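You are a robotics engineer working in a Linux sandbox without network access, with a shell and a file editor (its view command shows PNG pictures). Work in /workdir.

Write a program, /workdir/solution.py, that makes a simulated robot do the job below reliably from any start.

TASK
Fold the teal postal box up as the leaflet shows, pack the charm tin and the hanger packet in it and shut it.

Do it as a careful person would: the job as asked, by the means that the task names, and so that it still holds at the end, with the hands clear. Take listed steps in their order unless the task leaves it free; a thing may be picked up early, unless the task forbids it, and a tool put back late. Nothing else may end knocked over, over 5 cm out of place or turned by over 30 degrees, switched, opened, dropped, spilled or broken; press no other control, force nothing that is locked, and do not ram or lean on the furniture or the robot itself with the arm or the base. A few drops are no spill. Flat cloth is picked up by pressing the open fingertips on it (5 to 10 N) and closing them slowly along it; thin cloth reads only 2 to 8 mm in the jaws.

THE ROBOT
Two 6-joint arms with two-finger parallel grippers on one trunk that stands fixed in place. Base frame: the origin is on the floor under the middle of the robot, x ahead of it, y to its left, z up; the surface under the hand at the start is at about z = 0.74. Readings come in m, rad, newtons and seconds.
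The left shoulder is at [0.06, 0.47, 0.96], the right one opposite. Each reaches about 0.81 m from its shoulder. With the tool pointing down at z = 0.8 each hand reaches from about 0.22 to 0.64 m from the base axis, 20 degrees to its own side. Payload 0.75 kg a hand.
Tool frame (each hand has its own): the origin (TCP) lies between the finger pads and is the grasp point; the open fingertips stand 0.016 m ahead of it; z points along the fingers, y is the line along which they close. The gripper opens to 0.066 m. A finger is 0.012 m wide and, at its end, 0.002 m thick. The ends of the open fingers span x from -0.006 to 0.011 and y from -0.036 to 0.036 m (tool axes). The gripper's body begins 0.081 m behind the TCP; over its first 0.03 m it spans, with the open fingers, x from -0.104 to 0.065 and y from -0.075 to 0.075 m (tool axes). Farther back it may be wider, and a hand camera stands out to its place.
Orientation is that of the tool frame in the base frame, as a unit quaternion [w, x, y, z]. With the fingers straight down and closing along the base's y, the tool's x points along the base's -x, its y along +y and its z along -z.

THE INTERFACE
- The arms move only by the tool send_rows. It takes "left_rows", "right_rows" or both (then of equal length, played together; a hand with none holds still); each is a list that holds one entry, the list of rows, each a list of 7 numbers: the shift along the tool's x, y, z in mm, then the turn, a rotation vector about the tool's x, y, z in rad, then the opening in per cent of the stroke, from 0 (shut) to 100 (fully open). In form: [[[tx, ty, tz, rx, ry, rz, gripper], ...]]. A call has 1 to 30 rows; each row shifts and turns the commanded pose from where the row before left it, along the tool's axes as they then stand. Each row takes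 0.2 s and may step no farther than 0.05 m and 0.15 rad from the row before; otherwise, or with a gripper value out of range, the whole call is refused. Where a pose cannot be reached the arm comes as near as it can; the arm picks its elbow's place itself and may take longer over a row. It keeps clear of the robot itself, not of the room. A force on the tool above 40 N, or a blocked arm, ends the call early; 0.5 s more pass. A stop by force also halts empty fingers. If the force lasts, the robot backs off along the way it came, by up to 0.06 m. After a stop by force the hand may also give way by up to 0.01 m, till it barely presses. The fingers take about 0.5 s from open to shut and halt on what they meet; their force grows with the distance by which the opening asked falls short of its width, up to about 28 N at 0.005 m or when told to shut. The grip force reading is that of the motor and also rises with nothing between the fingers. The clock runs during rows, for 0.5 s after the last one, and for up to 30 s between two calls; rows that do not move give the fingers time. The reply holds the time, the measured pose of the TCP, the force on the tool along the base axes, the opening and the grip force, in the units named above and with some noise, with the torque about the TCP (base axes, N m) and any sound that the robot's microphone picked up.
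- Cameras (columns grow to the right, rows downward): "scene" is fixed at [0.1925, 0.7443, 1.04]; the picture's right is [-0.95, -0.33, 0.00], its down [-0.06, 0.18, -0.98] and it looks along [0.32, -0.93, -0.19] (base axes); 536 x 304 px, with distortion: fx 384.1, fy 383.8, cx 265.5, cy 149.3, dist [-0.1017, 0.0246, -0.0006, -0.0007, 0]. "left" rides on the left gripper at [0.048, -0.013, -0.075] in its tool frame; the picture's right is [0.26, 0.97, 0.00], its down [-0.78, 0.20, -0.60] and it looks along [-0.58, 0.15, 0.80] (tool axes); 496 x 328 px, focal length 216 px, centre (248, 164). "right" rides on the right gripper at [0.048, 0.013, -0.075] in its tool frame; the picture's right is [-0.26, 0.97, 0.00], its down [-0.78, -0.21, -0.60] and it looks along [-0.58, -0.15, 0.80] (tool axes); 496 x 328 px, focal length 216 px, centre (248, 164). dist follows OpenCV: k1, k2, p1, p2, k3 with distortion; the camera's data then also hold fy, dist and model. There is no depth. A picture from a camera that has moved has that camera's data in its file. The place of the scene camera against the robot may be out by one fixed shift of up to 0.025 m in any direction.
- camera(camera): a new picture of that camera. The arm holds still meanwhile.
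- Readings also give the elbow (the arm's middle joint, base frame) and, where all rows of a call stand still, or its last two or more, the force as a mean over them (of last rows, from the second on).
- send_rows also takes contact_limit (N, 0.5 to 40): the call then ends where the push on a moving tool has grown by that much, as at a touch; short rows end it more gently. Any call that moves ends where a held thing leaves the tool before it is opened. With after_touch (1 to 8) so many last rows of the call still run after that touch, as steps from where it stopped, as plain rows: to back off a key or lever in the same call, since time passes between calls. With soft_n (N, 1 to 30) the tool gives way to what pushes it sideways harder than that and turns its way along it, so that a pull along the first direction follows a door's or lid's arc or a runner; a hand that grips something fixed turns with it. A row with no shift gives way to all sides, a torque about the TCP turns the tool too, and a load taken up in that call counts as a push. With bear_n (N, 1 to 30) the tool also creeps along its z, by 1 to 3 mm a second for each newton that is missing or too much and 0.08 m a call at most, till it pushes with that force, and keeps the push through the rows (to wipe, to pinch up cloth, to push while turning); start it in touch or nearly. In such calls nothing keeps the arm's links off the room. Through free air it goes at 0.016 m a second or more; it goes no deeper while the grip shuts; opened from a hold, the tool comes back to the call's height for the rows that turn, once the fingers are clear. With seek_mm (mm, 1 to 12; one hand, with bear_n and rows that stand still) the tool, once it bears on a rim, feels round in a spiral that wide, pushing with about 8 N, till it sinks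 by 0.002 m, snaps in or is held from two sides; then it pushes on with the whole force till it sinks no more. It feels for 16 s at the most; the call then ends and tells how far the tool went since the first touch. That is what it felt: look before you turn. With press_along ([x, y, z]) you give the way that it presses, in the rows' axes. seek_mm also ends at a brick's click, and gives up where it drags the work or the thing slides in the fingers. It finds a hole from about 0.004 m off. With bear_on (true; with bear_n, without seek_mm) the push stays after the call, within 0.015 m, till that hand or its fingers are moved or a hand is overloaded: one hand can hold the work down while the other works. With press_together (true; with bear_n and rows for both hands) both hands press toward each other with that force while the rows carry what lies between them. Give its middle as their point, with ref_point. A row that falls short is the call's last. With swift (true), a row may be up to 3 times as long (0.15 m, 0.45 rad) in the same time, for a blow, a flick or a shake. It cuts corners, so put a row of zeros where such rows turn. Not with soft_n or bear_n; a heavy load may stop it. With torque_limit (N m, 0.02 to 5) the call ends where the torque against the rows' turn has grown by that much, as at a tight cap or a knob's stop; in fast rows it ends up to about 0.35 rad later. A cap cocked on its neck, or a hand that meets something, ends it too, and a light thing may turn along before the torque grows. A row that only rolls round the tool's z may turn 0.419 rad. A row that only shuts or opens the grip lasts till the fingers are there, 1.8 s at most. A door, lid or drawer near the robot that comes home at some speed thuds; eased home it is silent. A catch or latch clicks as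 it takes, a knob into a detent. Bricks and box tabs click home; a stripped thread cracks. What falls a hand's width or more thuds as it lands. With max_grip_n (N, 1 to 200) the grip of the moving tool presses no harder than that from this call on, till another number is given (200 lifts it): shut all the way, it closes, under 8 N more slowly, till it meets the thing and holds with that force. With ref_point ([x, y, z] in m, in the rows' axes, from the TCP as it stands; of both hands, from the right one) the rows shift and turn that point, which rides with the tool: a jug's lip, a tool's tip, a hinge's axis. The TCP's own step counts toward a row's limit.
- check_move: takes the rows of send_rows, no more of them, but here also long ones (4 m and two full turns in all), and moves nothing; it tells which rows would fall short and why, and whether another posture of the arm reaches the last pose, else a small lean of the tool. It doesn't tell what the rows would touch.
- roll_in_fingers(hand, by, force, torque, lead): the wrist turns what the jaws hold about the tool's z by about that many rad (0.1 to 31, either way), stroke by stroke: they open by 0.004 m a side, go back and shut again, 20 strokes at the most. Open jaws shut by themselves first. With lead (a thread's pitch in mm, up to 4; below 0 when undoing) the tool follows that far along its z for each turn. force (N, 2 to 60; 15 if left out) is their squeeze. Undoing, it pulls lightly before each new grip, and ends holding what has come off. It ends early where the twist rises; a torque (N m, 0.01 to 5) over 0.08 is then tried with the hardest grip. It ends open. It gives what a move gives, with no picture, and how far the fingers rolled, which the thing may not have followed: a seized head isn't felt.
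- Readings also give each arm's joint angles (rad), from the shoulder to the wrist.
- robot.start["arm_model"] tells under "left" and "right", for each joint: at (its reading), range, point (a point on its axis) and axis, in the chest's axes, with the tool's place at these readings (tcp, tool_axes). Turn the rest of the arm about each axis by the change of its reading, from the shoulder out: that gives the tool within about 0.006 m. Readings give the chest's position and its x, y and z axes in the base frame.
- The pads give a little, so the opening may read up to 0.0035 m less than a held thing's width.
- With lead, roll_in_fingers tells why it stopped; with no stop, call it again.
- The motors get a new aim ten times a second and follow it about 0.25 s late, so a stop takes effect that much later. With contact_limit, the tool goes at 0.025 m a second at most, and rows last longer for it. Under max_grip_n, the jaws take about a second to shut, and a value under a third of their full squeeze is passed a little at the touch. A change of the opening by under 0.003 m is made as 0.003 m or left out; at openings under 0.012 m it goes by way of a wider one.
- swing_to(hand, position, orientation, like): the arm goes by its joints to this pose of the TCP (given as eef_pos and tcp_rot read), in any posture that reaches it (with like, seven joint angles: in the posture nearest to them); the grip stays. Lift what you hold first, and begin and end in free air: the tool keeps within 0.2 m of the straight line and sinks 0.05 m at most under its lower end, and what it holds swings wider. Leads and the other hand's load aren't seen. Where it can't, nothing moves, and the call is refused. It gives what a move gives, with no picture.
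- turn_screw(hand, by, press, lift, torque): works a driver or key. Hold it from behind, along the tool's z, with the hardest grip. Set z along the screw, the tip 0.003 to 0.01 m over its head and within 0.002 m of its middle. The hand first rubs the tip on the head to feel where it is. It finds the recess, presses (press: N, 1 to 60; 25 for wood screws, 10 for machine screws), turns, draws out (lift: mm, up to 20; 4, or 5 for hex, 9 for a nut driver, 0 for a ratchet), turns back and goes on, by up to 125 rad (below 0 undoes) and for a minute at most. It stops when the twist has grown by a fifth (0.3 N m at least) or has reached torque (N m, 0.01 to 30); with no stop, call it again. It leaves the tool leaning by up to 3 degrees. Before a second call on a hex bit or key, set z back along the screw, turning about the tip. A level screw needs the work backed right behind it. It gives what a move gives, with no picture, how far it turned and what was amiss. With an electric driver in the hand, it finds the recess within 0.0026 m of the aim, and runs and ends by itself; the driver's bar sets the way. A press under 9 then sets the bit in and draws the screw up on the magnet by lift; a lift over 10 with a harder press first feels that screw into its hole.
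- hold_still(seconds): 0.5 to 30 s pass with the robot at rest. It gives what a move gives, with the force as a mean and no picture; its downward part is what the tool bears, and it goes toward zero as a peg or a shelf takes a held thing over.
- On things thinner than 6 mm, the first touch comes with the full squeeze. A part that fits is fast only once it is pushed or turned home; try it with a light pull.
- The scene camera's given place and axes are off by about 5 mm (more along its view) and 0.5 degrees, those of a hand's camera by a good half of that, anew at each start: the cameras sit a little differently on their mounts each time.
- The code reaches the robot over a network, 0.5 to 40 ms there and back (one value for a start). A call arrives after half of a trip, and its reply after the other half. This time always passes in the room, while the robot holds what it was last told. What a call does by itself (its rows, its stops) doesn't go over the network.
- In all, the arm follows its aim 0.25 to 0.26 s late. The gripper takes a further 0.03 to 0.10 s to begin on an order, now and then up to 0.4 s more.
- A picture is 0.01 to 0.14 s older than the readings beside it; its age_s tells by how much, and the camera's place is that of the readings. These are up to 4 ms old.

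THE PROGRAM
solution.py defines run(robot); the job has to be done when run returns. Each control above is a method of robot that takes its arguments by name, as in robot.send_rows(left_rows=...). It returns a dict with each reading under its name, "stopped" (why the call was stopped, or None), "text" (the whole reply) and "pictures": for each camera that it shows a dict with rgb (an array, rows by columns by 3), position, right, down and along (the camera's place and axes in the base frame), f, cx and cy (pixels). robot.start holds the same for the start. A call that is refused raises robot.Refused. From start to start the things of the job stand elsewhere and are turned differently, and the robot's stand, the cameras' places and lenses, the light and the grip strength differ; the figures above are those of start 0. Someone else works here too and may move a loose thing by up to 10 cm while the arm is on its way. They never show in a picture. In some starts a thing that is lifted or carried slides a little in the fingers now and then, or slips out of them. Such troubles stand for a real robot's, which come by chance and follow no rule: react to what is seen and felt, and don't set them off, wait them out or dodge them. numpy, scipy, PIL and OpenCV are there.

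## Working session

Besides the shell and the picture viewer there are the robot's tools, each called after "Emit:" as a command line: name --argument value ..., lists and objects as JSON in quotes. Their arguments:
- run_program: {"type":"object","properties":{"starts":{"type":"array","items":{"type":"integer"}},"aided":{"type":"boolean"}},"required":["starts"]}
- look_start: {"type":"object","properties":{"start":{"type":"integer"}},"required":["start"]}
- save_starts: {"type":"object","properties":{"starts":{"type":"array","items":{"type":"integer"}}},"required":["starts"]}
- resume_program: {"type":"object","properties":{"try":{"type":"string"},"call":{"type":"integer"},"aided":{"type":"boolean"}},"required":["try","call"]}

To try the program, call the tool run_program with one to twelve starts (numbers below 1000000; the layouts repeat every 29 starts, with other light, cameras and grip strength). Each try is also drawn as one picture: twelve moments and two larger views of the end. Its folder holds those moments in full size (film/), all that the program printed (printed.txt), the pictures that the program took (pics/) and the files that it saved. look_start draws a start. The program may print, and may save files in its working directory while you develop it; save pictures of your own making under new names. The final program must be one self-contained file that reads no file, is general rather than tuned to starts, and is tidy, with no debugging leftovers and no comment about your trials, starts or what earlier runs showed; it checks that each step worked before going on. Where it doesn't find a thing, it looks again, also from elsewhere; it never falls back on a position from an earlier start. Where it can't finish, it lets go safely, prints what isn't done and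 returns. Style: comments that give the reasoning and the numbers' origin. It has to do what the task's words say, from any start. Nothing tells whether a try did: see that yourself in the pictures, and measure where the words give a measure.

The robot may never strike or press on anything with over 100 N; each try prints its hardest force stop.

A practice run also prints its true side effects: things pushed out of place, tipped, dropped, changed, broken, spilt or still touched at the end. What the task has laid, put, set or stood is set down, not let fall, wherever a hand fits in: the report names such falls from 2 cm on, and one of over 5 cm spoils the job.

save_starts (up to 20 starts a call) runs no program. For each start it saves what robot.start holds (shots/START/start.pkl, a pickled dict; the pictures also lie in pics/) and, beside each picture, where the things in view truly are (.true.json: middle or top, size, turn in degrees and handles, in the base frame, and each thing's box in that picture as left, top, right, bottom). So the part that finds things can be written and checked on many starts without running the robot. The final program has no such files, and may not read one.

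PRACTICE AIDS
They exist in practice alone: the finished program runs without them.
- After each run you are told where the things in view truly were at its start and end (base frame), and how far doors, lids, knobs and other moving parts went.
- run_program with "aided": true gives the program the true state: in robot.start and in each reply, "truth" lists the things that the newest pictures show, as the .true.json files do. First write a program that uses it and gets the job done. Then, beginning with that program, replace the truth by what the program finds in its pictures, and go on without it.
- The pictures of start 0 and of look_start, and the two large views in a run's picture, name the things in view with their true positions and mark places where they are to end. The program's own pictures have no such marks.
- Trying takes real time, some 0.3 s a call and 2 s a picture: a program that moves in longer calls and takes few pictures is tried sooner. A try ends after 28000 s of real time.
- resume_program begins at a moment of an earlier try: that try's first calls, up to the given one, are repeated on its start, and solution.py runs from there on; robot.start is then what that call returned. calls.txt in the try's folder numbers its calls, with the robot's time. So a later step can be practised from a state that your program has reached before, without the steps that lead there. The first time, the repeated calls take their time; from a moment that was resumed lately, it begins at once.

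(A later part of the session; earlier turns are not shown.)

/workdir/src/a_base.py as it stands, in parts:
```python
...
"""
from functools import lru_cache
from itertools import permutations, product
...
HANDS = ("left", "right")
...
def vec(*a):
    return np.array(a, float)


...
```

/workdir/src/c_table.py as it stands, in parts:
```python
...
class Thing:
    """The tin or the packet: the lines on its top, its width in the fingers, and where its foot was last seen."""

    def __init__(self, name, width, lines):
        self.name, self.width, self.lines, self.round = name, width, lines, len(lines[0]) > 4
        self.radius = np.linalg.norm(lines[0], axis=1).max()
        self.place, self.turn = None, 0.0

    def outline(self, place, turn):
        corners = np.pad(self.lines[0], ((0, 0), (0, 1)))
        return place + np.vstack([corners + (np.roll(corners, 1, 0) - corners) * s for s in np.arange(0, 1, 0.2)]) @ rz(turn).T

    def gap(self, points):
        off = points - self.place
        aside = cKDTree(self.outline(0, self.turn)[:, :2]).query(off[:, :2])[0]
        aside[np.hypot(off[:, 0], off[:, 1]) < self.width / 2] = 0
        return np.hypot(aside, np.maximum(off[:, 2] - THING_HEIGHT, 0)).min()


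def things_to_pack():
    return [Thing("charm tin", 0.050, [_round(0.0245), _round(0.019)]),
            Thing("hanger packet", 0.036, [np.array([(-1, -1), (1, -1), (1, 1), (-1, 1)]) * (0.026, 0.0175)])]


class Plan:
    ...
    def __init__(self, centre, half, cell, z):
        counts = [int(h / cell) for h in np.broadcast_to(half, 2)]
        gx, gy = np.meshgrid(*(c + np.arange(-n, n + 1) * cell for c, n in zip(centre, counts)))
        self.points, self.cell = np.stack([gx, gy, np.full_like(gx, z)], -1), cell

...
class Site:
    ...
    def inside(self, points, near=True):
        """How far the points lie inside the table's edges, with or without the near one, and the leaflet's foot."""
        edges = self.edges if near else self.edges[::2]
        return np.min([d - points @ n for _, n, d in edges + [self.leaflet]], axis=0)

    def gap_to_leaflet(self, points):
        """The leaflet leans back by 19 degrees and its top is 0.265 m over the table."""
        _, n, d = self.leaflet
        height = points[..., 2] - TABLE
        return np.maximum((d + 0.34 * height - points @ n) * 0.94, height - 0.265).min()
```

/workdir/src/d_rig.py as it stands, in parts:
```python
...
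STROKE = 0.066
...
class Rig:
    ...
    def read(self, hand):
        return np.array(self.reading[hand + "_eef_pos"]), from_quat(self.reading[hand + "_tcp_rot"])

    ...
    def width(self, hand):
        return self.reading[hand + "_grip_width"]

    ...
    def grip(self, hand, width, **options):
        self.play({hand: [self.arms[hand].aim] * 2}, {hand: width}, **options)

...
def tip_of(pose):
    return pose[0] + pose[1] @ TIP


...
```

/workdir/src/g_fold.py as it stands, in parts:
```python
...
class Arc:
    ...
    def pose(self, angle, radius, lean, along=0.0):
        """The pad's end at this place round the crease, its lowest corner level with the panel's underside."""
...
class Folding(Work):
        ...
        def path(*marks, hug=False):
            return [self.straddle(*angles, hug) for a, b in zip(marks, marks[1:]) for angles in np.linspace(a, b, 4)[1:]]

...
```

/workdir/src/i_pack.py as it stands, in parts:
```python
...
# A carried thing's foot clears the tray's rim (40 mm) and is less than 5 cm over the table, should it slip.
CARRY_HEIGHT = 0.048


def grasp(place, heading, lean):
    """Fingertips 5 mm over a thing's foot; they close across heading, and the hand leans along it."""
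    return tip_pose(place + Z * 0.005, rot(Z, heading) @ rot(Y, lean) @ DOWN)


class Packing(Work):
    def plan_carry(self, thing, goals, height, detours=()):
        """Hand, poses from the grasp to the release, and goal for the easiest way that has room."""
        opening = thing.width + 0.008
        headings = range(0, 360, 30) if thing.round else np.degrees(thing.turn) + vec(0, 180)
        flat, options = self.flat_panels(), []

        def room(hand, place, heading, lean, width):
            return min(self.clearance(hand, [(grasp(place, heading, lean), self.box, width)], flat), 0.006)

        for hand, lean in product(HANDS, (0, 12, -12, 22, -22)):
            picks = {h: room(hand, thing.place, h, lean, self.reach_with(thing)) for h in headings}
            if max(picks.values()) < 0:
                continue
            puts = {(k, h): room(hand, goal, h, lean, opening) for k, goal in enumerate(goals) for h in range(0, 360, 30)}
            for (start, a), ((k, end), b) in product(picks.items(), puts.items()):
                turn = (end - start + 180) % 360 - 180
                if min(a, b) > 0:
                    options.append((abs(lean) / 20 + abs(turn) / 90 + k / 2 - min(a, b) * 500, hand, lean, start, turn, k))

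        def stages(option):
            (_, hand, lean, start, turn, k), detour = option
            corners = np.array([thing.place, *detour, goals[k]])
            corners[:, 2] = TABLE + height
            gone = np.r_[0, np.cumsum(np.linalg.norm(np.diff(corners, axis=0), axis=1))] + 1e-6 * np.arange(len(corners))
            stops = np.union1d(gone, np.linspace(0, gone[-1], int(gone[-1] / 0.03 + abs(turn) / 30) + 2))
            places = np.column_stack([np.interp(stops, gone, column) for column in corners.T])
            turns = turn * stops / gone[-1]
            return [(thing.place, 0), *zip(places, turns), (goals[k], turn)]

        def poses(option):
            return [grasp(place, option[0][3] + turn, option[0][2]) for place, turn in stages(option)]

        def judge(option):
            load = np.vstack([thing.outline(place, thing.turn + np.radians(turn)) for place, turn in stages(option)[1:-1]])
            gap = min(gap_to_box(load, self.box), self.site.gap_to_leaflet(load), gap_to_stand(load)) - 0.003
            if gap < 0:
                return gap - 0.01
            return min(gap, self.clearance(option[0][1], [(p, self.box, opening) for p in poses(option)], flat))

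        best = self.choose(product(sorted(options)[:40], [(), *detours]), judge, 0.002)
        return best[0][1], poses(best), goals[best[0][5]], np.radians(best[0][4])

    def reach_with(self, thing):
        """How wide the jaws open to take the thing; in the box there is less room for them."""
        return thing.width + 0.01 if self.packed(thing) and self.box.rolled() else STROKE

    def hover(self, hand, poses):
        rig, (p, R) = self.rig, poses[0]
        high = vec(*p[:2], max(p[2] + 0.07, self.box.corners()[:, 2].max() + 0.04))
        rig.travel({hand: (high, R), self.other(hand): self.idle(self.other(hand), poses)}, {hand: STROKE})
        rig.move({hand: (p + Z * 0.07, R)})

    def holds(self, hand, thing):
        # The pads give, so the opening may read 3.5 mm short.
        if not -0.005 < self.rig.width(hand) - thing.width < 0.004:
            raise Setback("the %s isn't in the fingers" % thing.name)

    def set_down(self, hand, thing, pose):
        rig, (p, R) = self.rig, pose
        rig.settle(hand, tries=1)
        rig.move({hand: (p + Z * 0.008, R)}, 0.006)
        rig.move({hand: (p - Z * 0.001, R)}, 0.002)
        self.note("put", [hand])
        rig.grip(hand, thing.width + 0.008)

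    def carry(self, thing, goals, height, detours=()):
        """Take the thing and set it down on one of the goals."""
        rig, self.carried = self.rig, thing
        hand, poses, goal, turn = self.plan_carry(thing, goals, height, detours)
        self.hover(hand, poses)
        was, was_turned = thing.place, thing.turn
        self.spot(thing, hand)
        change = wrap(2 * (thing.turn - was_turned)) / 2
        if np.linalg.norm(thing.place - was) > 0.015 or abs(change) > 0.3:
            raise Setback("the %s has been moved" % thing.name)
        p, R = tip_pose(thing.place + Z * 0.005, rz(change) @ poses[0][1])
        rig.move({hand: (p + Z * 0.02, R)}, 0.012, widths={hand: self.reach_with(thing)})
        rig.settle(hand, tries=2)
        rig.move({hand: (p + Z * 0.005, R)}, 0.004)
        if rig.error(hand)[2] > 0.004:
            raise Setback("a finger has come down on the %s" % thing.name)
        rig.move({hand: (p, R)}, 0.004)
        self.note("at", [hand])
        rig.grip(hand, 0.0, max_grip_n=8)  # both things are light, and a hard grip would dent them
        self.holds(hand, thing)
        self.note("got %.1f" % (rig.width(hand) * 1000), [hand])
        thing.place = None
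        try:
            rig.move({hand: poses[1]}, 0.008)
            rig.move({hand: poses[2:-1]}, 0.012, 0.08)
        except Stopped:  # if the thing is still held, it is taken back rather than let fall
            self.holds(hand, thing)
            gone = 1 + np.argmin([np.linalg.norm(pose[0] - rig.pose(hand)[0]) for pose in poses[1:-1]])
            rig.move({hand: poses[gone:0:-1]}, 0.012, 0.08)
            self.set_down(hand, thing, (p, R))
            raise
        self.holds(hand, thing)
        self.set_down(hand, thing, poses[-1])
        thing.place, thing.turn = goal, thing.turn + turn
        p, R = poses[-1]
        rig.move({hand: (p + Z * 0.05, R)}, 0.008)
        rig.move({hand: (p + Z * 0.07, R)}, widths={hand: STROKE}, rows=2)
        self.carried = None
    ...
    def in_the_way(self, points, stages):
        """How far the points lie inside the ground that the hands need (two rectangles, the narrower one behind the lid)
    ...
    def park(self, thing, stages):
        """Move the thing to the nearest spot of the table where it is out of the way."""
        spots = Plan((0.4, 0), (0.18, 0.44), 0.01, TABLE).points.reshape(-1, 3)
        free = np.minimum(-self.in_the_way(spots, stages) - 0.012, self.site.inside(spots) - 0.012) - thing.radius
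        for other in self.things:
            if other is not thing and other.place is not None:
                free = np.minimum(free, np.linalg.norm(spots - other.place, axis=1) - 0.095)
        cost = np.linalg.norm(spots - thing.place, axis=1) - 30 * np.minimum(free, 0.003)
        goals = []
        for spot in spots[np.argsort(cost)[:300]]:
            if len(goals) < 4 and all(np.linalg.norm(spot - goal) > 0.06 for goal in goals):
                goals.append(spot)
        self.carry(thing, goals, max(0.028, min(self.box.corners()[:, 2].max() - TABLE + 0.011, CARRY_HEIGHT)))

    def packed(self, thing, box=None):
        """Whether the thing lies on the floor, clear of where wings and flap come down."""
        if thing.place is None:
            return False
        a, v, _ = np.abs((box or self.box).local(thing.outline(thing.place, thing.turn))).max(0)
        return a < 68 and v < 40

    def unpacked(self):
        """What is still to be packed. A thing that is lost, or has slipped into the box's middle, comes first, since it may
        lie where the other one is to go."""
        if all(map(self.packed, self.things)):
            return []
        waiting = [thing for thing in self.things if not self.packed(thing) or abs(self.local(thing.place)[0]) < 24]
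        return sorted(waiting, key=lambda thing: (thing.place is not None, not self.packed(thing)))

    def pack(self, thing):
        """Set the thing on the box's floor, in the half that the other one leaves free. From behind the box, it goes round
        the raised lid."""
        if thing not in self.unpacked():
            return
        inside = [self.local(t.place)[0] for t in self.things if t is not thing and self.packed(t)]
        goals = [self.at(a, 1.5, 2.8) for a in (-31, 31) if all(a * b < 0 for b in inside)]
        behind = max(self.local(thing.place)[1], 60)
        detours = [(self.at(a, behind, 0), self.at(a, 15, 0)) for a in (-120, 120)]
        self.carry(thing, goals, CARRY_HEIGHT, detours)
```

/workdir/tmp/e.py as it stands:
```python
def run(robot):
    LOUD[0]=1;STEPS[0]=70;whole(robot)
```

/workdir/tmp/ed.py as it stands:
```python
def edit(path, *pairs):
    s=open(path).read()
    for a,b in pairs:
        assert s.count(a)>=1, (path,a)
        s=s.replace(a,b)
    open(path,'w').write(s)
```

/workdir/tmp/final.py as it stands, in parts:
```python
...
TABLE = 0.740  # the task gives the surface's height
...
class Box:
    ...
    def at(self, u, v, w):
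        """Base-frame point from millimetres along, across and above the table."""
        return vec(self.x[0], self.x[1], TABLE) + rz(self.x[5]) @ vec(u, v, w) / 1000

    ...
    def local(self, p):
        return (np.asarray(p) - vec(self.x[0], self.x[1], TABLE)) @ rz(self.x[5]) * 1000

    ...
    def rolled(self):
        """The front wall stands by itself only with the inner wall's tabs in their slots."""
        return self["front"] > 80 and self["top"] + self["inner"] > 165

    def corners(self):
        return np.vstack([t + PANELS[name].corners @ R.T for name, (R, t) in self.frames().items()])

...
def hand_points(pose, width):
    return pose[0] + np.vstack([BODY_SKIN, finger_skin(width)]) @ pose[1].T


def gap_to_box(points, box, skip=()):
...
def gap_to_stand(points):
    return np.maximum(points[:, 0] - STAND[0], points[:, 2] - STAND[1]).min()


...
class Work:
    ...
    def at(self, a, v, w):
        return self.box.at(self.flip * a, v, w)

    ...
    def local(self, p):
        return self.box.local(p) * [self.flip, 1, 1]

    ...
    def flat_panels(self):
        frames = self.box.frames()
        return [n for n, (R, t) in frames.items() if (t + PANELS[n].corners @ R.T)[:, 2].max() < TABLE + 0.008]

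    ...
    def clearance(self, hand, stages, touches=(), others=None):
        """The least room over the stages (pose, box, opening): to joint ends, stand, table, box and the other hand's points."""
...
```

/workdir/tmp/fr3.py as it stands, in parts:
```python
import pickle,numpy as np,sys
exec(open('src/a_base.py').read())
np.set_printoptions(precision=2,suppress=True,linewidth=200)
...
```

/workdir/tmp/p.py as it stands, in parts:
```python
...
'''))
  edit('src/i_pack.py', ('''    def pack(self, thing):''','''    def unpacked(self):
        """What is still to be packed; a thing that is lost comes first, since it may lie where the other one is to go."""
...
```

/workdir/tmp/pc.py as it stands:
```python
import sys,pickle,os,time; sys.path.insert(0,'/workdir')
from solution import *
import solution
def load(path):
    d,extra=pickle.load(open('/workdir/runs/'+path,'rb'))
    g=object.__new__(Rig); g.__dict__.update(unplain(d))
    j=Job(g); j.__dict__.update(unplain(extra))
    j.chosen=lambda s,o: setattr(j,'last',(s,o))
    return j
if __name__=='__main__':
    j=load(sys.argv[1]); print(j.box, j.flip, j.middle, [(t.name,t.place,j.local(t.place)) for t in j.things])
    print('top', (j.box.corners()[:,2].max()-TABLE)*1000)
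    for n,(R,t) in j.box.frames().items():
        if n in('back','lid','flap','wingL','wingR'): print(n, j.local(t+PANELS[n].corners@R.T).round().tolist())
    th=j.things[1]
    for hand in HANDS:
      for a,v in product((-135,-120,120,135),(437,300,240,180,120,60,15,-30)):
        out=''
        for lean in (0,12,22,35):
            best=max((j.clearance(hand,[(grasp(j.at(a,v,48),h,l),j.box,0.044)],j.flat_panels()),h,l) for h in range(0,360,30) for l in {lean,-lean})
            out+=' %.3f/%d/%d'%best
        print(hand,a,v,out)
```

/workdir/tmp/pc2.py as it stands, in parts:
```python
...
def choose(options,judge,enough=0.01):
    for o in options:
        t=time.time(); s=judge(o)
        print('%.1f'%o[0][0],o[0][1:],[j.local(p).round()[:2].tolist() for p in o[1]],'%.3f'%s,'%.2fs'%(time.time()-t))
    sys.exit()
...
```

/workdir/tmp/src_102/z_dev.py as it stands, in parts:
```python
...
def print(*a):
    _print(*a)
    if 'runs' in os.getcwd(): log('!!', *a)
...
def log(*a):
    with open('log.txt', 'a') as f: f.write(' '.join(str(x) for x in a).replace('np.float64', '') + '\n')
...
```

```bash
cd /workdir && cat > tmp/lp.py <<'EOF'
import sys; sys.path.insert(0,'/workdir/tmp')
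from pc import *
run,ck,a,b=sys.argv[1],sys.argv[2],int(sys.argv[3]),int(sys.argv[4])
j=load(run+'/ck_%s.pkl'%ck)
f=open('runs/%s/log.pkl'%run,'rb')
while True:
    try: n,r,arms=pickle.load(f)
    except EOFError: break
    if a<=n<=b:
        j.rig.reading=r; out=''
        for h in HANDS:
            P=j.rig.pose(h); out+=' %s tip%s gap%.0f z%s'%(h[0],j.local(tip_of(P)).round(),1000*gap_to_box(hand_points(P,j.rig.width(h)),j.box),(P[1][:,2]*10).round())
        print(n,'%.1f'%r['time_s'],out,r.get('heard'))
print((j.box.corners()[:,2].max()-TABLE)*1000)
EOF
python3 tmp/lp.py 110_start43 815 816 843; ls runs/110_start43/v08[2-4]*
```

```text
816 1255.5  l tip[  -1. -260.  150.] gap181 z[  0.  -0. -10.] r tip[-64. 433. 133.] gap138 z[  2.   1. -10.] None
817 1256.6  l tip[  -2. -260.  149.] gap181 z[  0.  -0. -10.] r tip[-65. 433.  72.] gap127 z[  2.   1. -10.] None
819 1258.3  l tip[  -3. -260.  149.] gap181 z[  0.  -0. -10.] r tip[-64. 435.  22.] gap120 z[  2.   1. -10.] None
820 1259.0  l tip[  -3. -260.  149.] gap181 z[  0.  -0. -10.] r tip[-62. 434.  24.] gap118 z[  2.   1. -10.] None
821 1259.8  l tip[  -3. -261.  149.] gap181 z[  0.  -0. -10.] r tip[-62. 435.  25.] gap118 z[  2.   1. -10.] None
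822 1261.1  l tip[  -3. -261.  149.] gap181 z[  0.  -0. -10.] r tip[-64. 437.   8.] gap120 z[  2.   1. -10.] None
823 1262.2  l tip[  -3. -261.  149.] gap181 z[ -0.  -0. -10.] r tip[-65. 437.   3.] gap123 z[  2.   1. -10.] None
824 1265.3  l tip[  -3. -261.  149.] gap182 z[ -0.  -0. -10.] r tip[-64. 437.   3.] gap123 z[  2.   1. -10.] None
825 1267.3  l tip[  -3. -261.  148.] gap182 z[ -0.  -0. -10.] r tip[-62. 435.  51.] gap132 z[  2.   1. -10.] None
826 1273.9  l tip[  -4. -262.  148.] gap182 z[ -0.  -0. -10.] r tip[-119.  214.   50.] gap43 z[  2.   1. -10.] None
827 1280.4  l tip[  -4. -262.  147.] gap182 z[ -0.   0. -10.] r tip[-32.   5.  52.] gap25 z[  1.   2. -10.] None
828 1282.4  l tip[  -4. -262.  147.] gap183 z[ -0.   0. -10.] r tip[33.  1. 49.] gap23 z[  1.   2. -10.] None
829 1283.3  l tip[  -4. -262.  147.] gap183 z[ -0.   0. -10.] r tip[31.  1. 52.] gap27 z[  1.   2. -10.] None
830 1285.3  l tip[  -4. -262.  147.] gap183 z[ -0.   0. -10.] r tip[32. -1. 19.] gap14 z[  1.   2. -10.] None
831 1286.8  l tip[  -4. -262.  147.] gap183 z[ -0.   0. -10.] r tip[31.  1.  8.] gap5 z[  1.   2. -10.] None
832 1288.0  l tip[  -4. -262.  147.] gap183 z[ -0.   0. -10.] r tip[31.  1.  6.] gap3 z[  1.   2. -10.] None
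833 1290.0  l tip[  -4. -262.  147.] gap183 z[ -0.   0. -10.] r tip[32. -0. 55.] gap25 z[  1.   2. -10.] None
834 1290.9  l tip[  -4. -262.  147.] gap183 z[ -0.   0. -10.] r tip[31. -0. 75.] gap37 z[  1.   2. -10.] None
836 1294.2  l tip[  -4. -262.  147.] gap183 z[ -0.   0. -10.] r tip[ 23. 230. 119.] gap55 z[  1.   2. -10.] None
837 1296.8  l tip[-40. -89. 206.] gap163 z[  0.  -1. -10.] r tip[ 14. 196. 209.] gap96 z[ -2.   0. -10.] None
841 1302.5  l tip[-56. -39. 252.] gap195 z[ 2. -4. -9.] r tip[-65. 200. 252.] gap147 z[ 2.  4. -9.] None
113.00890823801113
runs/110_start43/v0835.pkl
runs/110_start43/v0838.pkl
runs/110_start43/v0839.pkl
runs/110_start43/v0840.pkl
runs/110_start43/v0842.pkl
runs/110_start43/v0843.pkl
runs/110_start43/v0845.pkl
runs/110_start43/v0846.pkl
runs/110_start43/v0848.pkl
runs/110_start43/v0849.pkl
```

```bash
cd /workdir && nproc && grep -h "^middle" runs/*/log.txt | sort | uniq -c && cat tmp/ed.py && cat > tmp/cov.py <<'EOF'
import sys; sys.path.insert(0,'/workdir/tmp')
from pc import *
from multiprocessing import Pool
CK=['110_start40/ck_691.pkl','110_start43/ck_788.pkl']
def case(seed):
    r=np.random.default_rng(seed); j=load(CK[seed%2])
    j.middle=r.choice([0,0,0,0.04,-0.04]); j.box.x[:2]=0.385+r.uniform(-0.02,0.02), j.middle+0.06+r.uniform(-0.02,0.02); j.box.x[5]=np.pi+r.uniform(-0.07,0.07)
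    for t in j.things: t.place=None
    for t in j.things:
        while True:
            p=vec(r.uniform(0.23,0.56),r.uniform(-0.44,0.44),TABLE); turn=0 if t.round else r.uniform(0,np.pi)
            if j.site.inside(p)>t.radius+0.01 and j.in_the_way(t.outline(p,turn),[j.box]).max()<0 and all(o.place is None or np.linalg.norm(o.place-p)>0.095 for o in j.things): break
        t.place,t.turn=p,turn
    out='%3d m%.2f box%s '%(seed,j.middle,(j.box.x[:2]*1e3).round())+' '.join(str(j.local(t.place)[:2].round()) for t in j.things); t0=time.time(); ok=True; worst=1
    def carry(thing,*a,**k):
        j.carried=thing
        hand,poses,goal,turn=j.plan_carry(thing,*a,**k); thing.place,thing.turn=goal,thing.turn+turn; j.carried=None
        carry.said+=' | %s %s %s %.3f'%(thing.name[0],hand[0],j.local(goal)[:2].round(),j.last[0]); carry.worst=min(carry.worst,j.last[0])
    carry.said='';carry.worst=1; j.carry=carry
    for _ in range(6):
        if not j.unpacked(): break
        try: j.pack(j.unpacked()[0])
        except Setback: ok=False; carry.said+=' | FAIL %s %.3f'%(j.unpacked()[0].name,j.last[0]); break
    return ok and not j.unpacked(),carry.worst,out+carry.said+' %.0fs'%(time.time()-t0)
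if __name__=='__main__':
    with Pool(4) as p: res=p.map(case,range(int(sys.argv[1])),1)
    for ok,w,s in res:
        if not ok or w<0 or s.count('|')>2: print(s)
    print('ok',sum(r[0] for r in res),'neg',sum(r[1]<0 for r in res),'staged',sum(r[2].count('|')>2 for r in res),'of',len(res))
EOF
export OMP_NUM_THREADS=1 OPENBLAS_NUM_THREADS=1; time python3 tmp/cov.py 80
```

```text
2
     23 middle 0.0 flip -1
     10 middle 0.0 flip 1
def edit(path, *pairs):
    s=open(path).read()
    for a,b in pairs:
        assert s.count(a)>=1, (path,a)
        s=s.replace(a,b)
    open(path,'w').write(s)
  0 m-0.04 box[376.   2.] [  41. -204.] [-114.  341.] | c l [-31.   2.] 0.002 | FAIL hanger packet -inf 1s
  4 m0.04 box[385. 119.] [183. 223.] [ 90. 437.] | c r [-31.   2.] 0.001 | FAIL hanger packet -inf 4s
  5 m0.04 box[397. 101.] [-17. 502.] [119. 414.] | c r [-31.   1.] 0.001 | FAIL hanger packet -inf 10s
  8 m0.04 box[404.  93.] [110. 405.] [-118.  410.] | c r [-31.   1.] 0.001 | FAIL hanger packet -inf 8s
 14 m0.00 box[379.  68.] [ 74. 456.] [159. 254.] | c r [-31.   1.] 0.003 | FAIL hanger packet -0.014 1s
 18 m-0.04 box[394.  11.] [153. -54.] [-167. -189.] | c l [31.  2.] 0.003 | FAIL hanger packet -inf 1s
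 21 m0.00 box[389.  68.] [187. 314.] [172. 483.] | c r [-31.   1.] 0.003 | FAIL hanger packet -0.010 2s
 28 m0.04 box[400. 111.] [ -73. -165.] [131. 479.] | c l [-31.   2.] 0.002 | FAIL hanger packet -inf 1s
 40 m0.00 box[393.  78.] [-99. 429.] [ 77. 477.] | c r [-31.   1.] 0.003 | FAIL hanger packet -0.014 1s
 41 m0.04 box[396.  85.] [119. 480.] [115. 330.] | c r [-31.   1.] 0.003 | h r [31.  2.] -0.005 1s
 48 m0.00 box[389.  61.] [-136.  422.] [143. 441.] | c r [-31.   2.] 0.003 | FAIL hanger packet -0.014 1s
 50 m0.04 box[398. 102.] [144. 202.] [-88. 427.] | c r [-31.   2.] 0.001 | FAIL hanger packet -inf 2s
 67 m0.04 box[370. 101.] [-51. 532.] [-107.  436.] | c r [31.  2.] 0.002 | FAIL hanger packet -inf 4s
 78 m0.04 box[402. 101.] [ 94. 327.] [-107.  426.] | c r [-31.   1.] 0.001 | FAIL hanger packet -inf 7s
ok 67 neg 1 staged 0 of 80
real	0m53.808s
user	1m45.730s
sys	0m0.076s
```

```bash
cd /workdir && cp -r src tmp/src_110 && cat > tmp/x.py <<'EOF'
import sys; sys.path.insert(0,'tmp')
from ed import edit
edit('src/i_pack.py',
('''        opening = thing.width + 0.008
        headings''','''        opening, self.carried = thing.width + 0.008, thing
        headings'''),
('''            for (start, a), ((k, end), b) in product(picks.items(), puts.items()):
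                turn = (end - start + 180) % 360 - 180
''','''            # The wrist's roll has ends, so a turn may have to go the long way round.
            for (start, a), ((k, end), b), back in product(picks.items(), puts.items(), (0, 360)):
                turn = (end - start) % 360 - back
'''),
('''    def carry(self, thing, goals, height, detours=()):
        """Take the thing and set it down on one of the goals."""
        rig, self.carried = self.rig, thing
        hand, poses, goal, turn = self.plan_carry(thing, goals, height, detours)
''','''    def carry(self, thing, plan):
        """Take the thing and set it down on its goal."""
        rig, (hand, poses, goal, turn) = self.rig, plan
'''),
('''        self.carry(thing, goals, max(0.028, min(self.box.corners()[:, 2].max() - TABLE + 0.011, CARRY_HEIGHT)))
''','''        height = np.clip(self.box.corners()[:, 2].max() - TABLE + 0.011, 0.028, CARRY_HEIGHT)
        self.carry(thing, self.plan_carry(thing, goals, height))
'''),
('''        lie where the other one is to go."""''','''        lie where the other one is to go. Next comes one behind the lid, whose hand reaches the box's near half best."""'''),
('''        return sorted(waiting, key=lambda thing: (thing.place is not None, not self.packed(thing)))
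''','''        return sorted(waiting, key=lambda t: () if t.place is None else (not self.packed(t), self.local(t.place)[1] < 90))
'''),
('''        self.carry(thing, goals, CARRY_HEIGHT, detours)
''','''        try:
            plan = self.plan_carry(thing, goals, CARRY_HEIGHT, detours)
        except Setback:  # no one grasp serves at both ends; beside the box, either hand can take the thing afresh
            beside = [spot for spot in (self.at(a, v, 0) for a, v in ((-128, 0), (128, 70), (-128, 100), (0, -115), (128, 170)))
                      if self.site.inside(spot) > thing.radius
                      and all(t.place is None or np.linalg.norm(t.place - spot) > 0.07 for t in self.things)]
            plan = self.plan_carry(thing, beside, CARRY_HEIGHT, detours)
        self.carry(thing, plan)
'''))
edit('tmp/cov.py',('''    def carry(thing,*a,**k):
        j.carried=thing
        hand,poses,goal,turn=j.plan_carry(thing,*a,**k);''','''    def carry(thing,plan):
        hand,poses,goal,turn=plan;'''),('Pool(4)','Pool(2)'))
EOF
python3 tmp/x.py; sh mk.sh tmp/e.py; export OMP_NUM_THREADS=1 OPENBLAS_NUM_THREADS=1; time python3 tmp/cov.py 160
```

```text
  0 m-0.04 box[376.   2.] [  41. -204.] [-114.  341.] | FAIL hanger packet -inf 0s
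  4 m0.04 box[385. 119.] [183. 223.] [ 90. 437.] | c r [-31.   2.] 0.001 | h r [128. 170.] 0.007 | h r [-128.   -0.] -0.004 | h l [31.  2.] 0.002 3s
  5 m0.04 box[397. 101.] [-17. 502.] [119. 414.] | c r [-31.   1.] 0.001 | h r [-128.   -0.] 0.008 | h l [31.  2.] 0.003 5s
  8 m0.04 box[404.  93.] [110. 405.] [-118.  410.] | c r [-31.   1.] 0.001 | h r [-128.    0.] 0.004 | h l [31.  2.] 0.004 5s
 14 m0.00 box[379.  68.] [ 74. 456.] [159. 254.] | c r [-31.   1.] 0.003 | h r [-128.   -0.] 0.001 | h l [31.  1.] 0.003 2s
 18 m-0.04 box[394.  11.] [153. -54.] [-167. -189.] | c l [31.  2.] 0.003 | FAIL hanger packet -inf 0s
 21 m0.00 box[389.  68.] [187. 314.] [172. 483.] | c r [-31.   1.] 0.003 | h r [-128.   -0.] 0.012 | h l [31.  2.] 0.004 2s
 41 m0.04 box[396.  85.] [119. 480.] [115. 330.] | c r [-31.   1.] 0.003 | h r [31.  2.] -0.005 1s
 48 m0.00 box[389.  61.] [-136.  422.] [143. 441.] | c r [-31.   2.] 0.003 | h r [-128.   -0.] 0.000 | h l [31.  2.] 0.003 3s
 50 m0.04 box[398. 102.] [144. 202.] [-88. 427.] | c r [-31.   2.] 0.001 | h r [-128.  100.] 0.007 | h l [31.  2.] 0.003 2s
 67 m0.04 box[370. 101.] [-51. 532.] [-107.  436.] | c r [31.  2.] 0.002 | FAIL hanger packet -inf 2s
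 78 m0.04 box[402. 101.] [ 94. 327.] [-107.  426.] | c r [-31.   1.] 0.001 | h r [-128.    0.] 0.007 | h l [31.  1.] 0.003 5s
 80 m-0.04 box[366.   1.] [  78. -240.] [-113.  296.] | FAIL hanger packet -inf 0s
 82 m0.04 box[399.  89.] [118. 410.] [-172.  426.] | c r [-31.   2.] 0.003 | FAIL hanger packet -inf 0s
 83 m0.04 box[367. 105.] [ 19. 519.] [164. 444.] | c r [-31.   1.] 0.001 | h r [128. 170.] 0.007 | h r [31.  1.] 0.001 5s
 90 m0.04 box[392. 101.] [ 72. 430.] [-26. 414.] | c r [-31.   1.] 0.001 | h r [-128.  100.] 0.009 | h l [31.  2.] 0.003 5s
 91 m0.04 box[401. 113.] [106. 491.] [-139.  399.] | c r [-31.   1.] 0.001 | h r [-128.    0.] 0.007 | h l [31.  2.] 0.004 6s
 97 m0.00 box[382.  61.] [ -82. -162.] [-172.  447.] | FAIL hanger packet -inf 0s
115 m0.04 box[389. 102.] [-27. 427.] [123. 328.] | c r [-31.   1.] 0.001 | h r [-128.   -0.] 0.005 | h l [31.  2.] 0.003 6s
132 m-0.04 box[397.  30.] [141. 222.] [161. -46.] | c r [-31.   2.] 0.003 | FAIL hanger packet -inf 0s
134 m0.04 box[385. 102.] [ -49. -162.] [-149.  294.] | FAIL hanger packet -inf 0s
137 m0.00 box[376.  57.] [ -68. -196.] [-129.  369.] | FAIL hanger packet -inf 0s
140 m0.04 box[390. 108.] [ 42. 439.] [-113.  425.] | c r [-31.   2.] 0.001 | h r [-128.  100.] 0.006 | h l [31.  1.] 0.003 6s
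143 m-0.04 box[404.  20.] [ -54. -233.] [-168.  454.] | FAIL hanger packet -inf 0s
151 m0.04 box[379. 108.] [-154.  378.] [-130.  484.] | c r [-31.   1.] 0.001 | h r [-128.  100.] 0.007 | h l [31.  2.] 0.004 3s
ok 150 neg 2 staged 14 of 160
real	1m39.119s
user	3m15.949s
sys	0m0.109s
```

```bash
cd /workdir && cat > tmp/x.py <<'EOF'
import json,glob,numpy as np
rows={}
for d in glob.glob('shots/*'):
    s=int(d.split('/')[1]); T={}
    for f in glob.glob(d+'/**/*.true.json',recursive=True):
        J=json.load(open(f)); J=J if isinstance(J,list) else J.get('things',J)
        for t in J: T[t['name']]=t
    rows[s]=' '.join('%s %s %s'%(n[:5],np.round(np.array(T[n]['centre'][:2])*1000),T[n].get('yaw')) for n in ('teal postal box','charm tin','hanger packet') if n in T)
for s in sorted(rows): print(s,rows[s])
EOF
python3 tmp/x.py; cat > tmp/x2.py <<'EOF'
import sys; sys.path.insert(0,'/workdir/tmp')
from pc import *
j=load('110_start40/ck_691.pkl'); th=j.things[1]; j.carried=th; j.things[0].place=None
j.box.x[0]=2
for y in np.arange(-0.45,0.01,0.04):
    out='%.2f '%y
    for x in np.arange(0.22,0.60,0.03):
        bad=0
        for turn in range(0,180,15):
            ok=any(j.clearance(h,[(grasp(vec(x,y,TABLE),turn+k,l),j.box,STROKE)],())>0 for h in HANDS for k in (0,180) for l in (0,12,-12,22,-22))
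            bad+=not ok
        out+='%3d'%bad
    print(out)
print('     '+''.join('%3d'%round(x*100) for x in np.arange(0.22,0.60,0.03)))
EOF
python3 tmp/x2.py
```

```text
0 teal  [457. -30.] 107.0 charm [567. 220.] -77.0 hange [ 418. -231.] -94.0
1 teal  [303.  85.] -52.0 charm [246. 348.] 166.0 hange [436. -32.] -14.0
2 teal  [399.  24.] -123.0 charm [493. 212.] -138.0 hange [ 531. -323.] 20.0
3 teal  [461. -57.] -167.0 charm [458. 269.] -6.0 hange [463. 172.] 66.0
4 teal  [ 304. -135.] -170.0 charm [376. 216.] -74.0 hange [ 497. -313.] -146.0
5 teal  [438.  13.] -168.0 charm [268. 160.] 147.0 hange [ 329. -218.] 177.0
6 teal  [306.  13.] -91.0 charm [273. 275.] 32.0 hange [ 328. -231.] -15.0
7 teal  [367.  -3.] -138.0 charm [548. 265.] 93.0 hange [ 375. -245.] 167.0
8 teal  [397. -63.] -96.0 charm [468. 205.] -25.0 hange [ 335. -319.] 126.0
9 teal  [401. -61.] -80.0 charm [440. 248.] -94.0 hange [ 530. -217.] 164.0
10 teal  [332. -12.] -106.0 charm [350. 272.] -37.0 hange [ 331. -245.] -1.0
11 teal  [301. -80.] -98.0 charm [389.  99.] 91.0 hange [ 353. -281.] -157.0
12 teal  [295. -73.] -119.0 charm [439. 164.] -153.0 hange [ 275. -245.] -7.0
13 teal  [419. -19.] -156.0 charm [350. 170.] 139.0 hange [ 322. -219.] 162.0
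14 teal  [ 346. -140.] -107.0 charm [336. 101.] 58.0 hange [ 321. -313.] 27.0
15 teal  [ 308. -113.] -113.0 charm [330.  79.] 55.0 hange [ 485. -359.] 139.0
16 teal  [429. -33.] -19.0 charm [423. 239.] 85.0 hange [ 356. -368.] 169.0
17 teal  [396.  42.] -56.0 charm [362. 281.] 11.0 hange [ 551. -260.] -166.0
18 teal  [359.  68.] -54.0 charm [305. 297.] -112.0 hange [ 318. -131.] 83.0
19 teal  [475. -49.] -149.0 charm [460. 183.] 173.0 hange [ 294. -115.] 92.0
20 teal  [331. 121.] 99.0 charm [298. 304.] 103.0 hange [ 379. -128.] 114.0
21 teal  [377. 138.] -59.0 charm [294. 396.] -177.0 hange [394. -80.] 69.0
22 teal  [414. -64.] -114.0 charm [417. 157.] 85.0 hange [ 432. -276.] 74.0
23 teal  [371. -39.] -69.0 charm [281. 135.] -173.0 hange [ 506. -277.] 68.0
24 teal  [ 353. -145.] -73.0 charm [321.  46.] 34.0 hange [ 488. -302.] 11.0
25 teal  [392. -42.] -124.0 charm [471. 298.] 7.0 hange [ 415. -278.] -139.0
26 teal  [ 373. -108.] -62.0 charm [322. 116.] 93.0 hange [ 305. -340.] -179.0
27 teal  [476. -43.] -3.0 charm [337.   1.] 113.0 hange [ 531. -315.] -99.0
28 teal  [386. -68.] 31.0 charm [275. 225.] 55.0 hange [ 512. -281.] -108.0
-0.45   7  2  0  0  0  0  0  0  0  0  0  3 12
-0.41   7  2  0  0  0  0  0  0  0  0  0  2 11
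-0.37   7  2  0  0  0  0  0  0  0  0  0  2 11
-0.33   7  2  0  0  0  0  0  0  0  0  0  1 11
-0.29   7  2  0  0  0  0  0  0  0  0  0  1 11
-0.25   7  3  0  0  0  0  0  0  0  0  0  1 10
-0.21   7  3  0  0  0  0  0  0  0  0  0  1 10
-0.17   7  3  0  0  0  0  0  0  0  0  0  0  9
-0.13   8  2  0  0  0  0  0  0  0  0  0  1  9
-0.09   7  2  0  0  0  0  0  0  0  0  0  3 10
-0.05   7  2  0  0  0  0  0  0  0  0  3  6 11
-0.01   7  1  0  0  0  0  0  0  0  0  0  9 12
      22 25 28 31 34 37 40 43 46 49 52 55 58
```

```bash
cd /workdir && grep -n "\.width\b\|\.round\b" src/[a-y]*.py | grep -v "rig.width\|arm.width\|self.width(\|arms\[h\].width"
```

```text
src/c_see.py:157:                    hull = cv2.convexHull(np.clip(xy, -5000, 5000).round().astype(np.int32))
src/c_table.py:15:        self.name, self.width, self.lines, self.round = name, width, lines, len(lines[0]) > 4
src/c_table.py:26:        aside[np.hypot(off[:, 0], off[:, 1]) < self.width / 2] = 0
src/c_table.py:70:        return ((corners[:, :2] @ rz(turn)[:2, :2].T / self.cell + size) * 16).round().astype(np.int32)
src/c_table.py:124:    turns = [0] if thing.round else range(0, 180, 3 if np.max(half) < 0.05 else 12)
src/d_rig.py:35:        self.hand, self.width = hand, width
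src/g_fold.py:14:        self.edge, self.width, self.floor = edge, width, 0.0
src/g_fold.py:23:        end = finger(self.width, np.sign(R[:, 1] @ self.out))[:4] @ R.T
src/g_fold.py:61:        self.approach({hand: arc.pose(0, arc.edge + 0.008, lean, along), holder: rock}, {hand: arc.width, holder: 0.0})
src/g_fold.py:104:            self.approach({hand: entry, holder: hold}, {hand: arc.width, holder: 0.0})
src/g_fold.py:285:        self.approach({hand: arc.pose(0, 0.175, 5), holder: hold}, {hand: arc.width, holder: 0.0})
src/i_pack.py:16:        opening, self.carried = thing.width + 0.008, thing
src/i_pack.py:17:        headings = range(0, 360, 30) if thing.round else np.degrees(thing.turn) + vec(0, 180)
src/i_pack.py:59:        return thing.width + 0.01 if self.packed(thing) and self.box.rolled() else STROKE
src/i_pack.py:78:        rig.grip(hand, thing.width + 0.008)
```

```bash
cd /workdir && cat > tmp/x.py <<'EOF'
import sys; sys.path.insert(0,'tmp')
from ed import edit
edit('src/c_table.py',
('''the lines on its top, its width in the fingers, and where''','''the lines on its top, its width and length, and where'''),
('''    def __init__(self, name, width, lines):
        self.name, self.width, self.lines, self.round = name, width, lines, len(lines[0]) > 4
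''','''    def __init__(self, name, width, length, lines):
        self.name, self.width, self.length, self.lines, self.round = name, width, length, lines, width == length
'''),
('''    def outline(self, place, turn):''','''    def grips(self):
        """The headings that the fingers can close across, each with what is then between them."""
        if self.round:
            return [(heading, self.width) for heading in range(0, 360, 30)]
        return [(np.degrees(self.turn) + 90 * k, (self.width, self.length)[k % 2]) for k in range(4)]

    def outline(self, place, turn):'''),
('''Thing("charm tin", 0.050, ''','''Thing("charm tin", 0.050, 0.050, '''),
('''Thing("hanger packet", 0.036, ''','''Thing("hanger packet", 0.036, 0.053, '''))
s=open('src/i_pack.py').read()
a=s.index('    def plan_carry'); b=s.index('    def hover')
s=s[:a]+'''    def plan_carry(self, thing, goals, height, detours=()):
        """The easiest way that has room: hand, the span gripped, poses from grasp to release, goal and turn."""
        flat, options, self.carried = self.flat_panels(), [], thing

        @lru_cache(None)
        def room(hand, place, heading, lean, opening):
            return min(self.clearance(hand, [(grasp(vec(*place), heading, lean), self.box, opening)], flat), 0.006)

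        for hand, lean, (start, span) in product(HANDS, (0, 12, -12, 22, -22), thing.grips()):
            pick = room(hand, tuple(thing.place), start, lean, self.opening_for(thing, span))
            # The wrist's roll has ends, so a turn may have to go the long way round.
            for (k, goal), end, back in product(enumerate(goals), range(0, 360, 30), (0, 360)) if pick > 0 else ():
                least, turn = min(pick, room(hand, tuple(goal), end, lean, span + LET_GO)), (end - start) % 360 - back
                if least > 0:
                    cost = abs(lean) / 20 + abs(turn) / 90 + k / 2 + 2 * (span > thing.width) - least * 500
                    options.append((cost, Way(hand, span, lean, start, turn, k)))

        def stages(way, detour):
            corners = np.array([thing.place, *detour, goals[way.goal]])
            corners[:, 2] = TABLE + height
            gone = np.r_[0, np.cumsum(np.linalg.norm(np.diff(corners, axis=0), axis=1))] + 1e-6 * np.arange(len(corners))
            stops = np.union1d(gone, np.linspace(0, gone[-1], int(gone[-1] / 0.03 + abs(way.turn) / 30) + 2))
            places = np.column_stack([np.interp(stops, gone, column) for column in corners.T])
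            return [(thing.place, 0), *zip(places, way.turn * stops / gone[-1]), (goals[way.goal], way.turn)]

        def poses(way, detour):
            return [grasp(place, way.heading + turn, way.lean) for place, turn in stages(way, detour)]

        def judge(option):
            load = np.vstack([thing.outline(place, thing.turn + np.radians(turn)) for place, turn in stages(*option)[1:-1]])
            gap = min(gap_to_box(load, self.box), self.site.gap_to_leaflet(load), gap_to_stand(load)) - 0.003
            if gap < 0:
                return gap - 0.01
            return min(gap, self.clearance(option[0].hand, [(p, self.box, option[0].span + LET_GO) for p in poses(*option)], flat))

        way, detour = self.choose(product([way for _, way in sorted(options)[:60]], [(), *detours]), judge, 0.002)
        return way.hand, way.span, poses(way, detour), goals[way.goal], np.radians(way.turn)

    def opening_for(self, thing, span):
        """How wide the jaws open to take the thing; in the box there is less room for them."""
        return span + 0.01 if self.packed(thing) and self.box.rolled() else STROKE

'''+s[b:]
open('src/i_pack.py','w').write(s)
edit('src/i_pack.py',
('''CARRY_HEIGHT = 0.048
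''','''CARRY_HEIGHT = 0.048
LET_GO = 0.008  # by which the jaws open to set a thing free; more would brush the box's walls
Way = namedtuple("Way", "hand span lean heading turn goal")
'''),
('def holds(self, hand, thing):','def holds(self, hand, thing, span):'),
('self.rig.width(hand) - thing.width <','self.rig.width(hand) - span <'),
('self.holds(hand, thing)','self.holds(hand, thing, span)'),
('def set_down(self, hand, thing, pose):','def set_down(self, hand, span, pose):'),
('rig.grip(hand, thing.width + 0.008)','rig.grip(hand, span + LET_GO)'),
('self.set_down(hand, thing, ','self.set_down(hand, span, '),
('(hand, poses, goal, turn) = self.rig, plan','(hand, span, poses, goal, turn) = self.rig, plan'),
('self.reach_with(thing)','self.opening_for(thing, span)'))
edit('src/a_base.py',('from functools import','from collections import namedtuple\nfrom functools import'))
edit('tmp/cov.py',('hand,poses,goal,turn=plan;','hand,span,poses,goal,turn=plan; carry.said+=" LONG"*(span>thing.width);'),("    j.middle=r.choice","    j.things=things_to_pack()\n    j.middle=r.choice"),("s.count('|')>2: print","s.count('|')>2 or 'LONG' in s: print"))
EOF
python3 tmp/x.py; sh mk.sh tmp/e.py; export OMP_NUM_THREADS=1 OPENBLAS_NUM_THREADS=1; time python3 tmp/cov.py 160
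```

```text
  0 m-0.04 box[376.   2.] [  41. -204.] [-114.  341.] LONG | h r [-31.   2.] 0.002 | c l [31.  1.] 0.002 1s
  4 m0.04 box[385. 119.] [183. 223.] [ 90. 437.] | c r [-31.   2.] 0.001 | h r [128. 170.] 0.007 | h r [-128.   -0.] -0.004 | h l [31.  2.] 0.002 4s
  5 m0.04 box[397. 101.] [-17. 502.] [119. 414.] | c r [-31.   1.] 0.001 | h r [-128.   -0.] 0.008 | h l [31.  2.] 0.003 8s
  8 m0.04 box[404.  93.] [110. 405.] [-118.  410.] | c r [-31.   1.] 0.001 | h r [-128.    0.] 0.004 | h l [31.  2.] 0.004 7s
 14 m0.00 box[379.  68.] [ 74. 456.] [159. 254.] | c r [-31.   1.] 0.003 LONG | h r [31.  1.] 0.001 1s
 18 m-0.04 box[394.  11.] [153. -54.] [-167. -189.] | c l [31.  2.] 0.003 LONG | h l [-31.   2.] 0.002 2s
 21 m0.00 box[389.  68.] [187. 314.] [172. 483.] | c r [-31.   1.] 0.003 | h r [-128.   -0.] 0.012 | h l [31.  2.] 0.004 3s
 41 m0.04 box[396.  85.] [119. 480.] [115. 330.] | c r [-31.   1.] 0.003 LONG | h r [31.  2.] 0.001 1s
 48 m0.00 box[389.  61.] [-136.  422.] [143. 441.] | c r [-31.   2.] 0.003 LONG | h r [31.  2.] -0.001 1s
 50 m0.04 box[398. 102.] [144. 202.] [-88. 427.] | c r [-31.   2.] 0.001 | h r [-128.  100.] 0.007 | h l [31.  2.] 0.003 3s
 51 m0.00 box[377.  50.] [ 113. -159.] [-113.  411.] LONG | h r [-31.   1.] 0.004 | c l [31.  1.] 0.002 1s
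 67 m0.04 box[370. 101.] [-51. 532.] [-107.  436.] | c r [31.  2.] 0.002 LONG | h r [-31.   2.] 0.001 3s
 78 m0.04 box[402. 101.] [ 94. 327.] [-107.  426.] | c r [-31.   1.] 0.001 | h r [-128.    0.] 0.007 | h l [31.  1.] 0.003 7s
 80 m-0.04 box[366.   1.] [  78. -240.] [-113.  296.] LONG | h r [-31.   2.] 0.004 | c l [31.  2.] 0.002 1s
 82 m0.04 box[399.  89.] [118. 410.] [-172.  426.] | c r [-31.   2.] 0.003 LONG | h r [-128.    0.] 0.006 | h l [31.  1.] 0.004 1s
 83 m0.04 box[367. 105.] [ 19. 519.] [164. 444.] | c r [-31.   1.] 0.001 LONG | h r [31.  1.] -0.001 7s
 90 m0.04 box[392. 101.] [ 72. 430.] [-26. 414.] | c r [-31.   1.] 0.001 | h r [-128.  100.] 0.009 | h l [31.  2.] 0.003 8s
 91 m0.04 box[401. 113.] [106. 491.] [-139.  399.] | c r [-31.   1.] 0.001 | h r [-128.    0.] 0.007 | h l [31.  2.] 0.004 8s
 97 m0.00 box[382.  61.] [ -82. -162.] [-172.  447.] LONG | h r [-31.   2.] 0.004 | c l [31.  1.] 0.002 1s
107 m0.00 box[384.  60.] [ -6. 433.] [-154.  401.] | c r [-31.   1.] 0.003 LONG | h r [31.  1.] 0.002 1s
115 m0.04 box[389. 102.] [-27. 427.] [123. 328.] | c r [-31.   1.] 0.001 | h r [-128.   -0.] 0.005 LONG | h l [31.  2.] 0.003 7s
119 m0.00 box[394.  73.] [110. 487.] [178. 385.] | c r [-31.   1.] 0.003 LONG | h r [31.  2.] 0.001 2s
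132 m-0.04 box[397.  30.] [141. 222.] [161. -46.] | c r [-31.   2.] 0.003 LONG | h l [31.  1.] 0.002 1s
134 m0.04 box[385. 102.] [ -49. -162.] [-149.  294.] LONG | h r [-31.   1.] 0.001 | c l [31.  2.] 0.002 1s
137 m0.00 box[376.  57.] [ -68. -196.] [-129.  369.] LONG | h r [-31.   1.] 0.003 | c l [31.  1.] 0.002 1s
140 m0.04 box[390. 108.] [ 42. 439.] [-113.  425.] | c r [-31.   2.] 0.001 | h r [-128.  100.] 0.006 | h l [31.  1.] 0.003 7s
143 m-0.04 box[404.  20.] [ -54. -233.] [-168.  454.] LONG | h r [-31.   1.] 0.003 | c l [31.  2.] 0.002 1s
151 m0.04 box[379. 108.] [-154.  378.] [-130.  484.] | c r [-31.   1.] 0.001 | h r [-128.  100.] 0.007 | h l [31.  2.] 0.004 3s
ok 160 neg 3 staged 12 of 160
real	2m12.840s
user	4m22.481s
sys	0m0.100s
```

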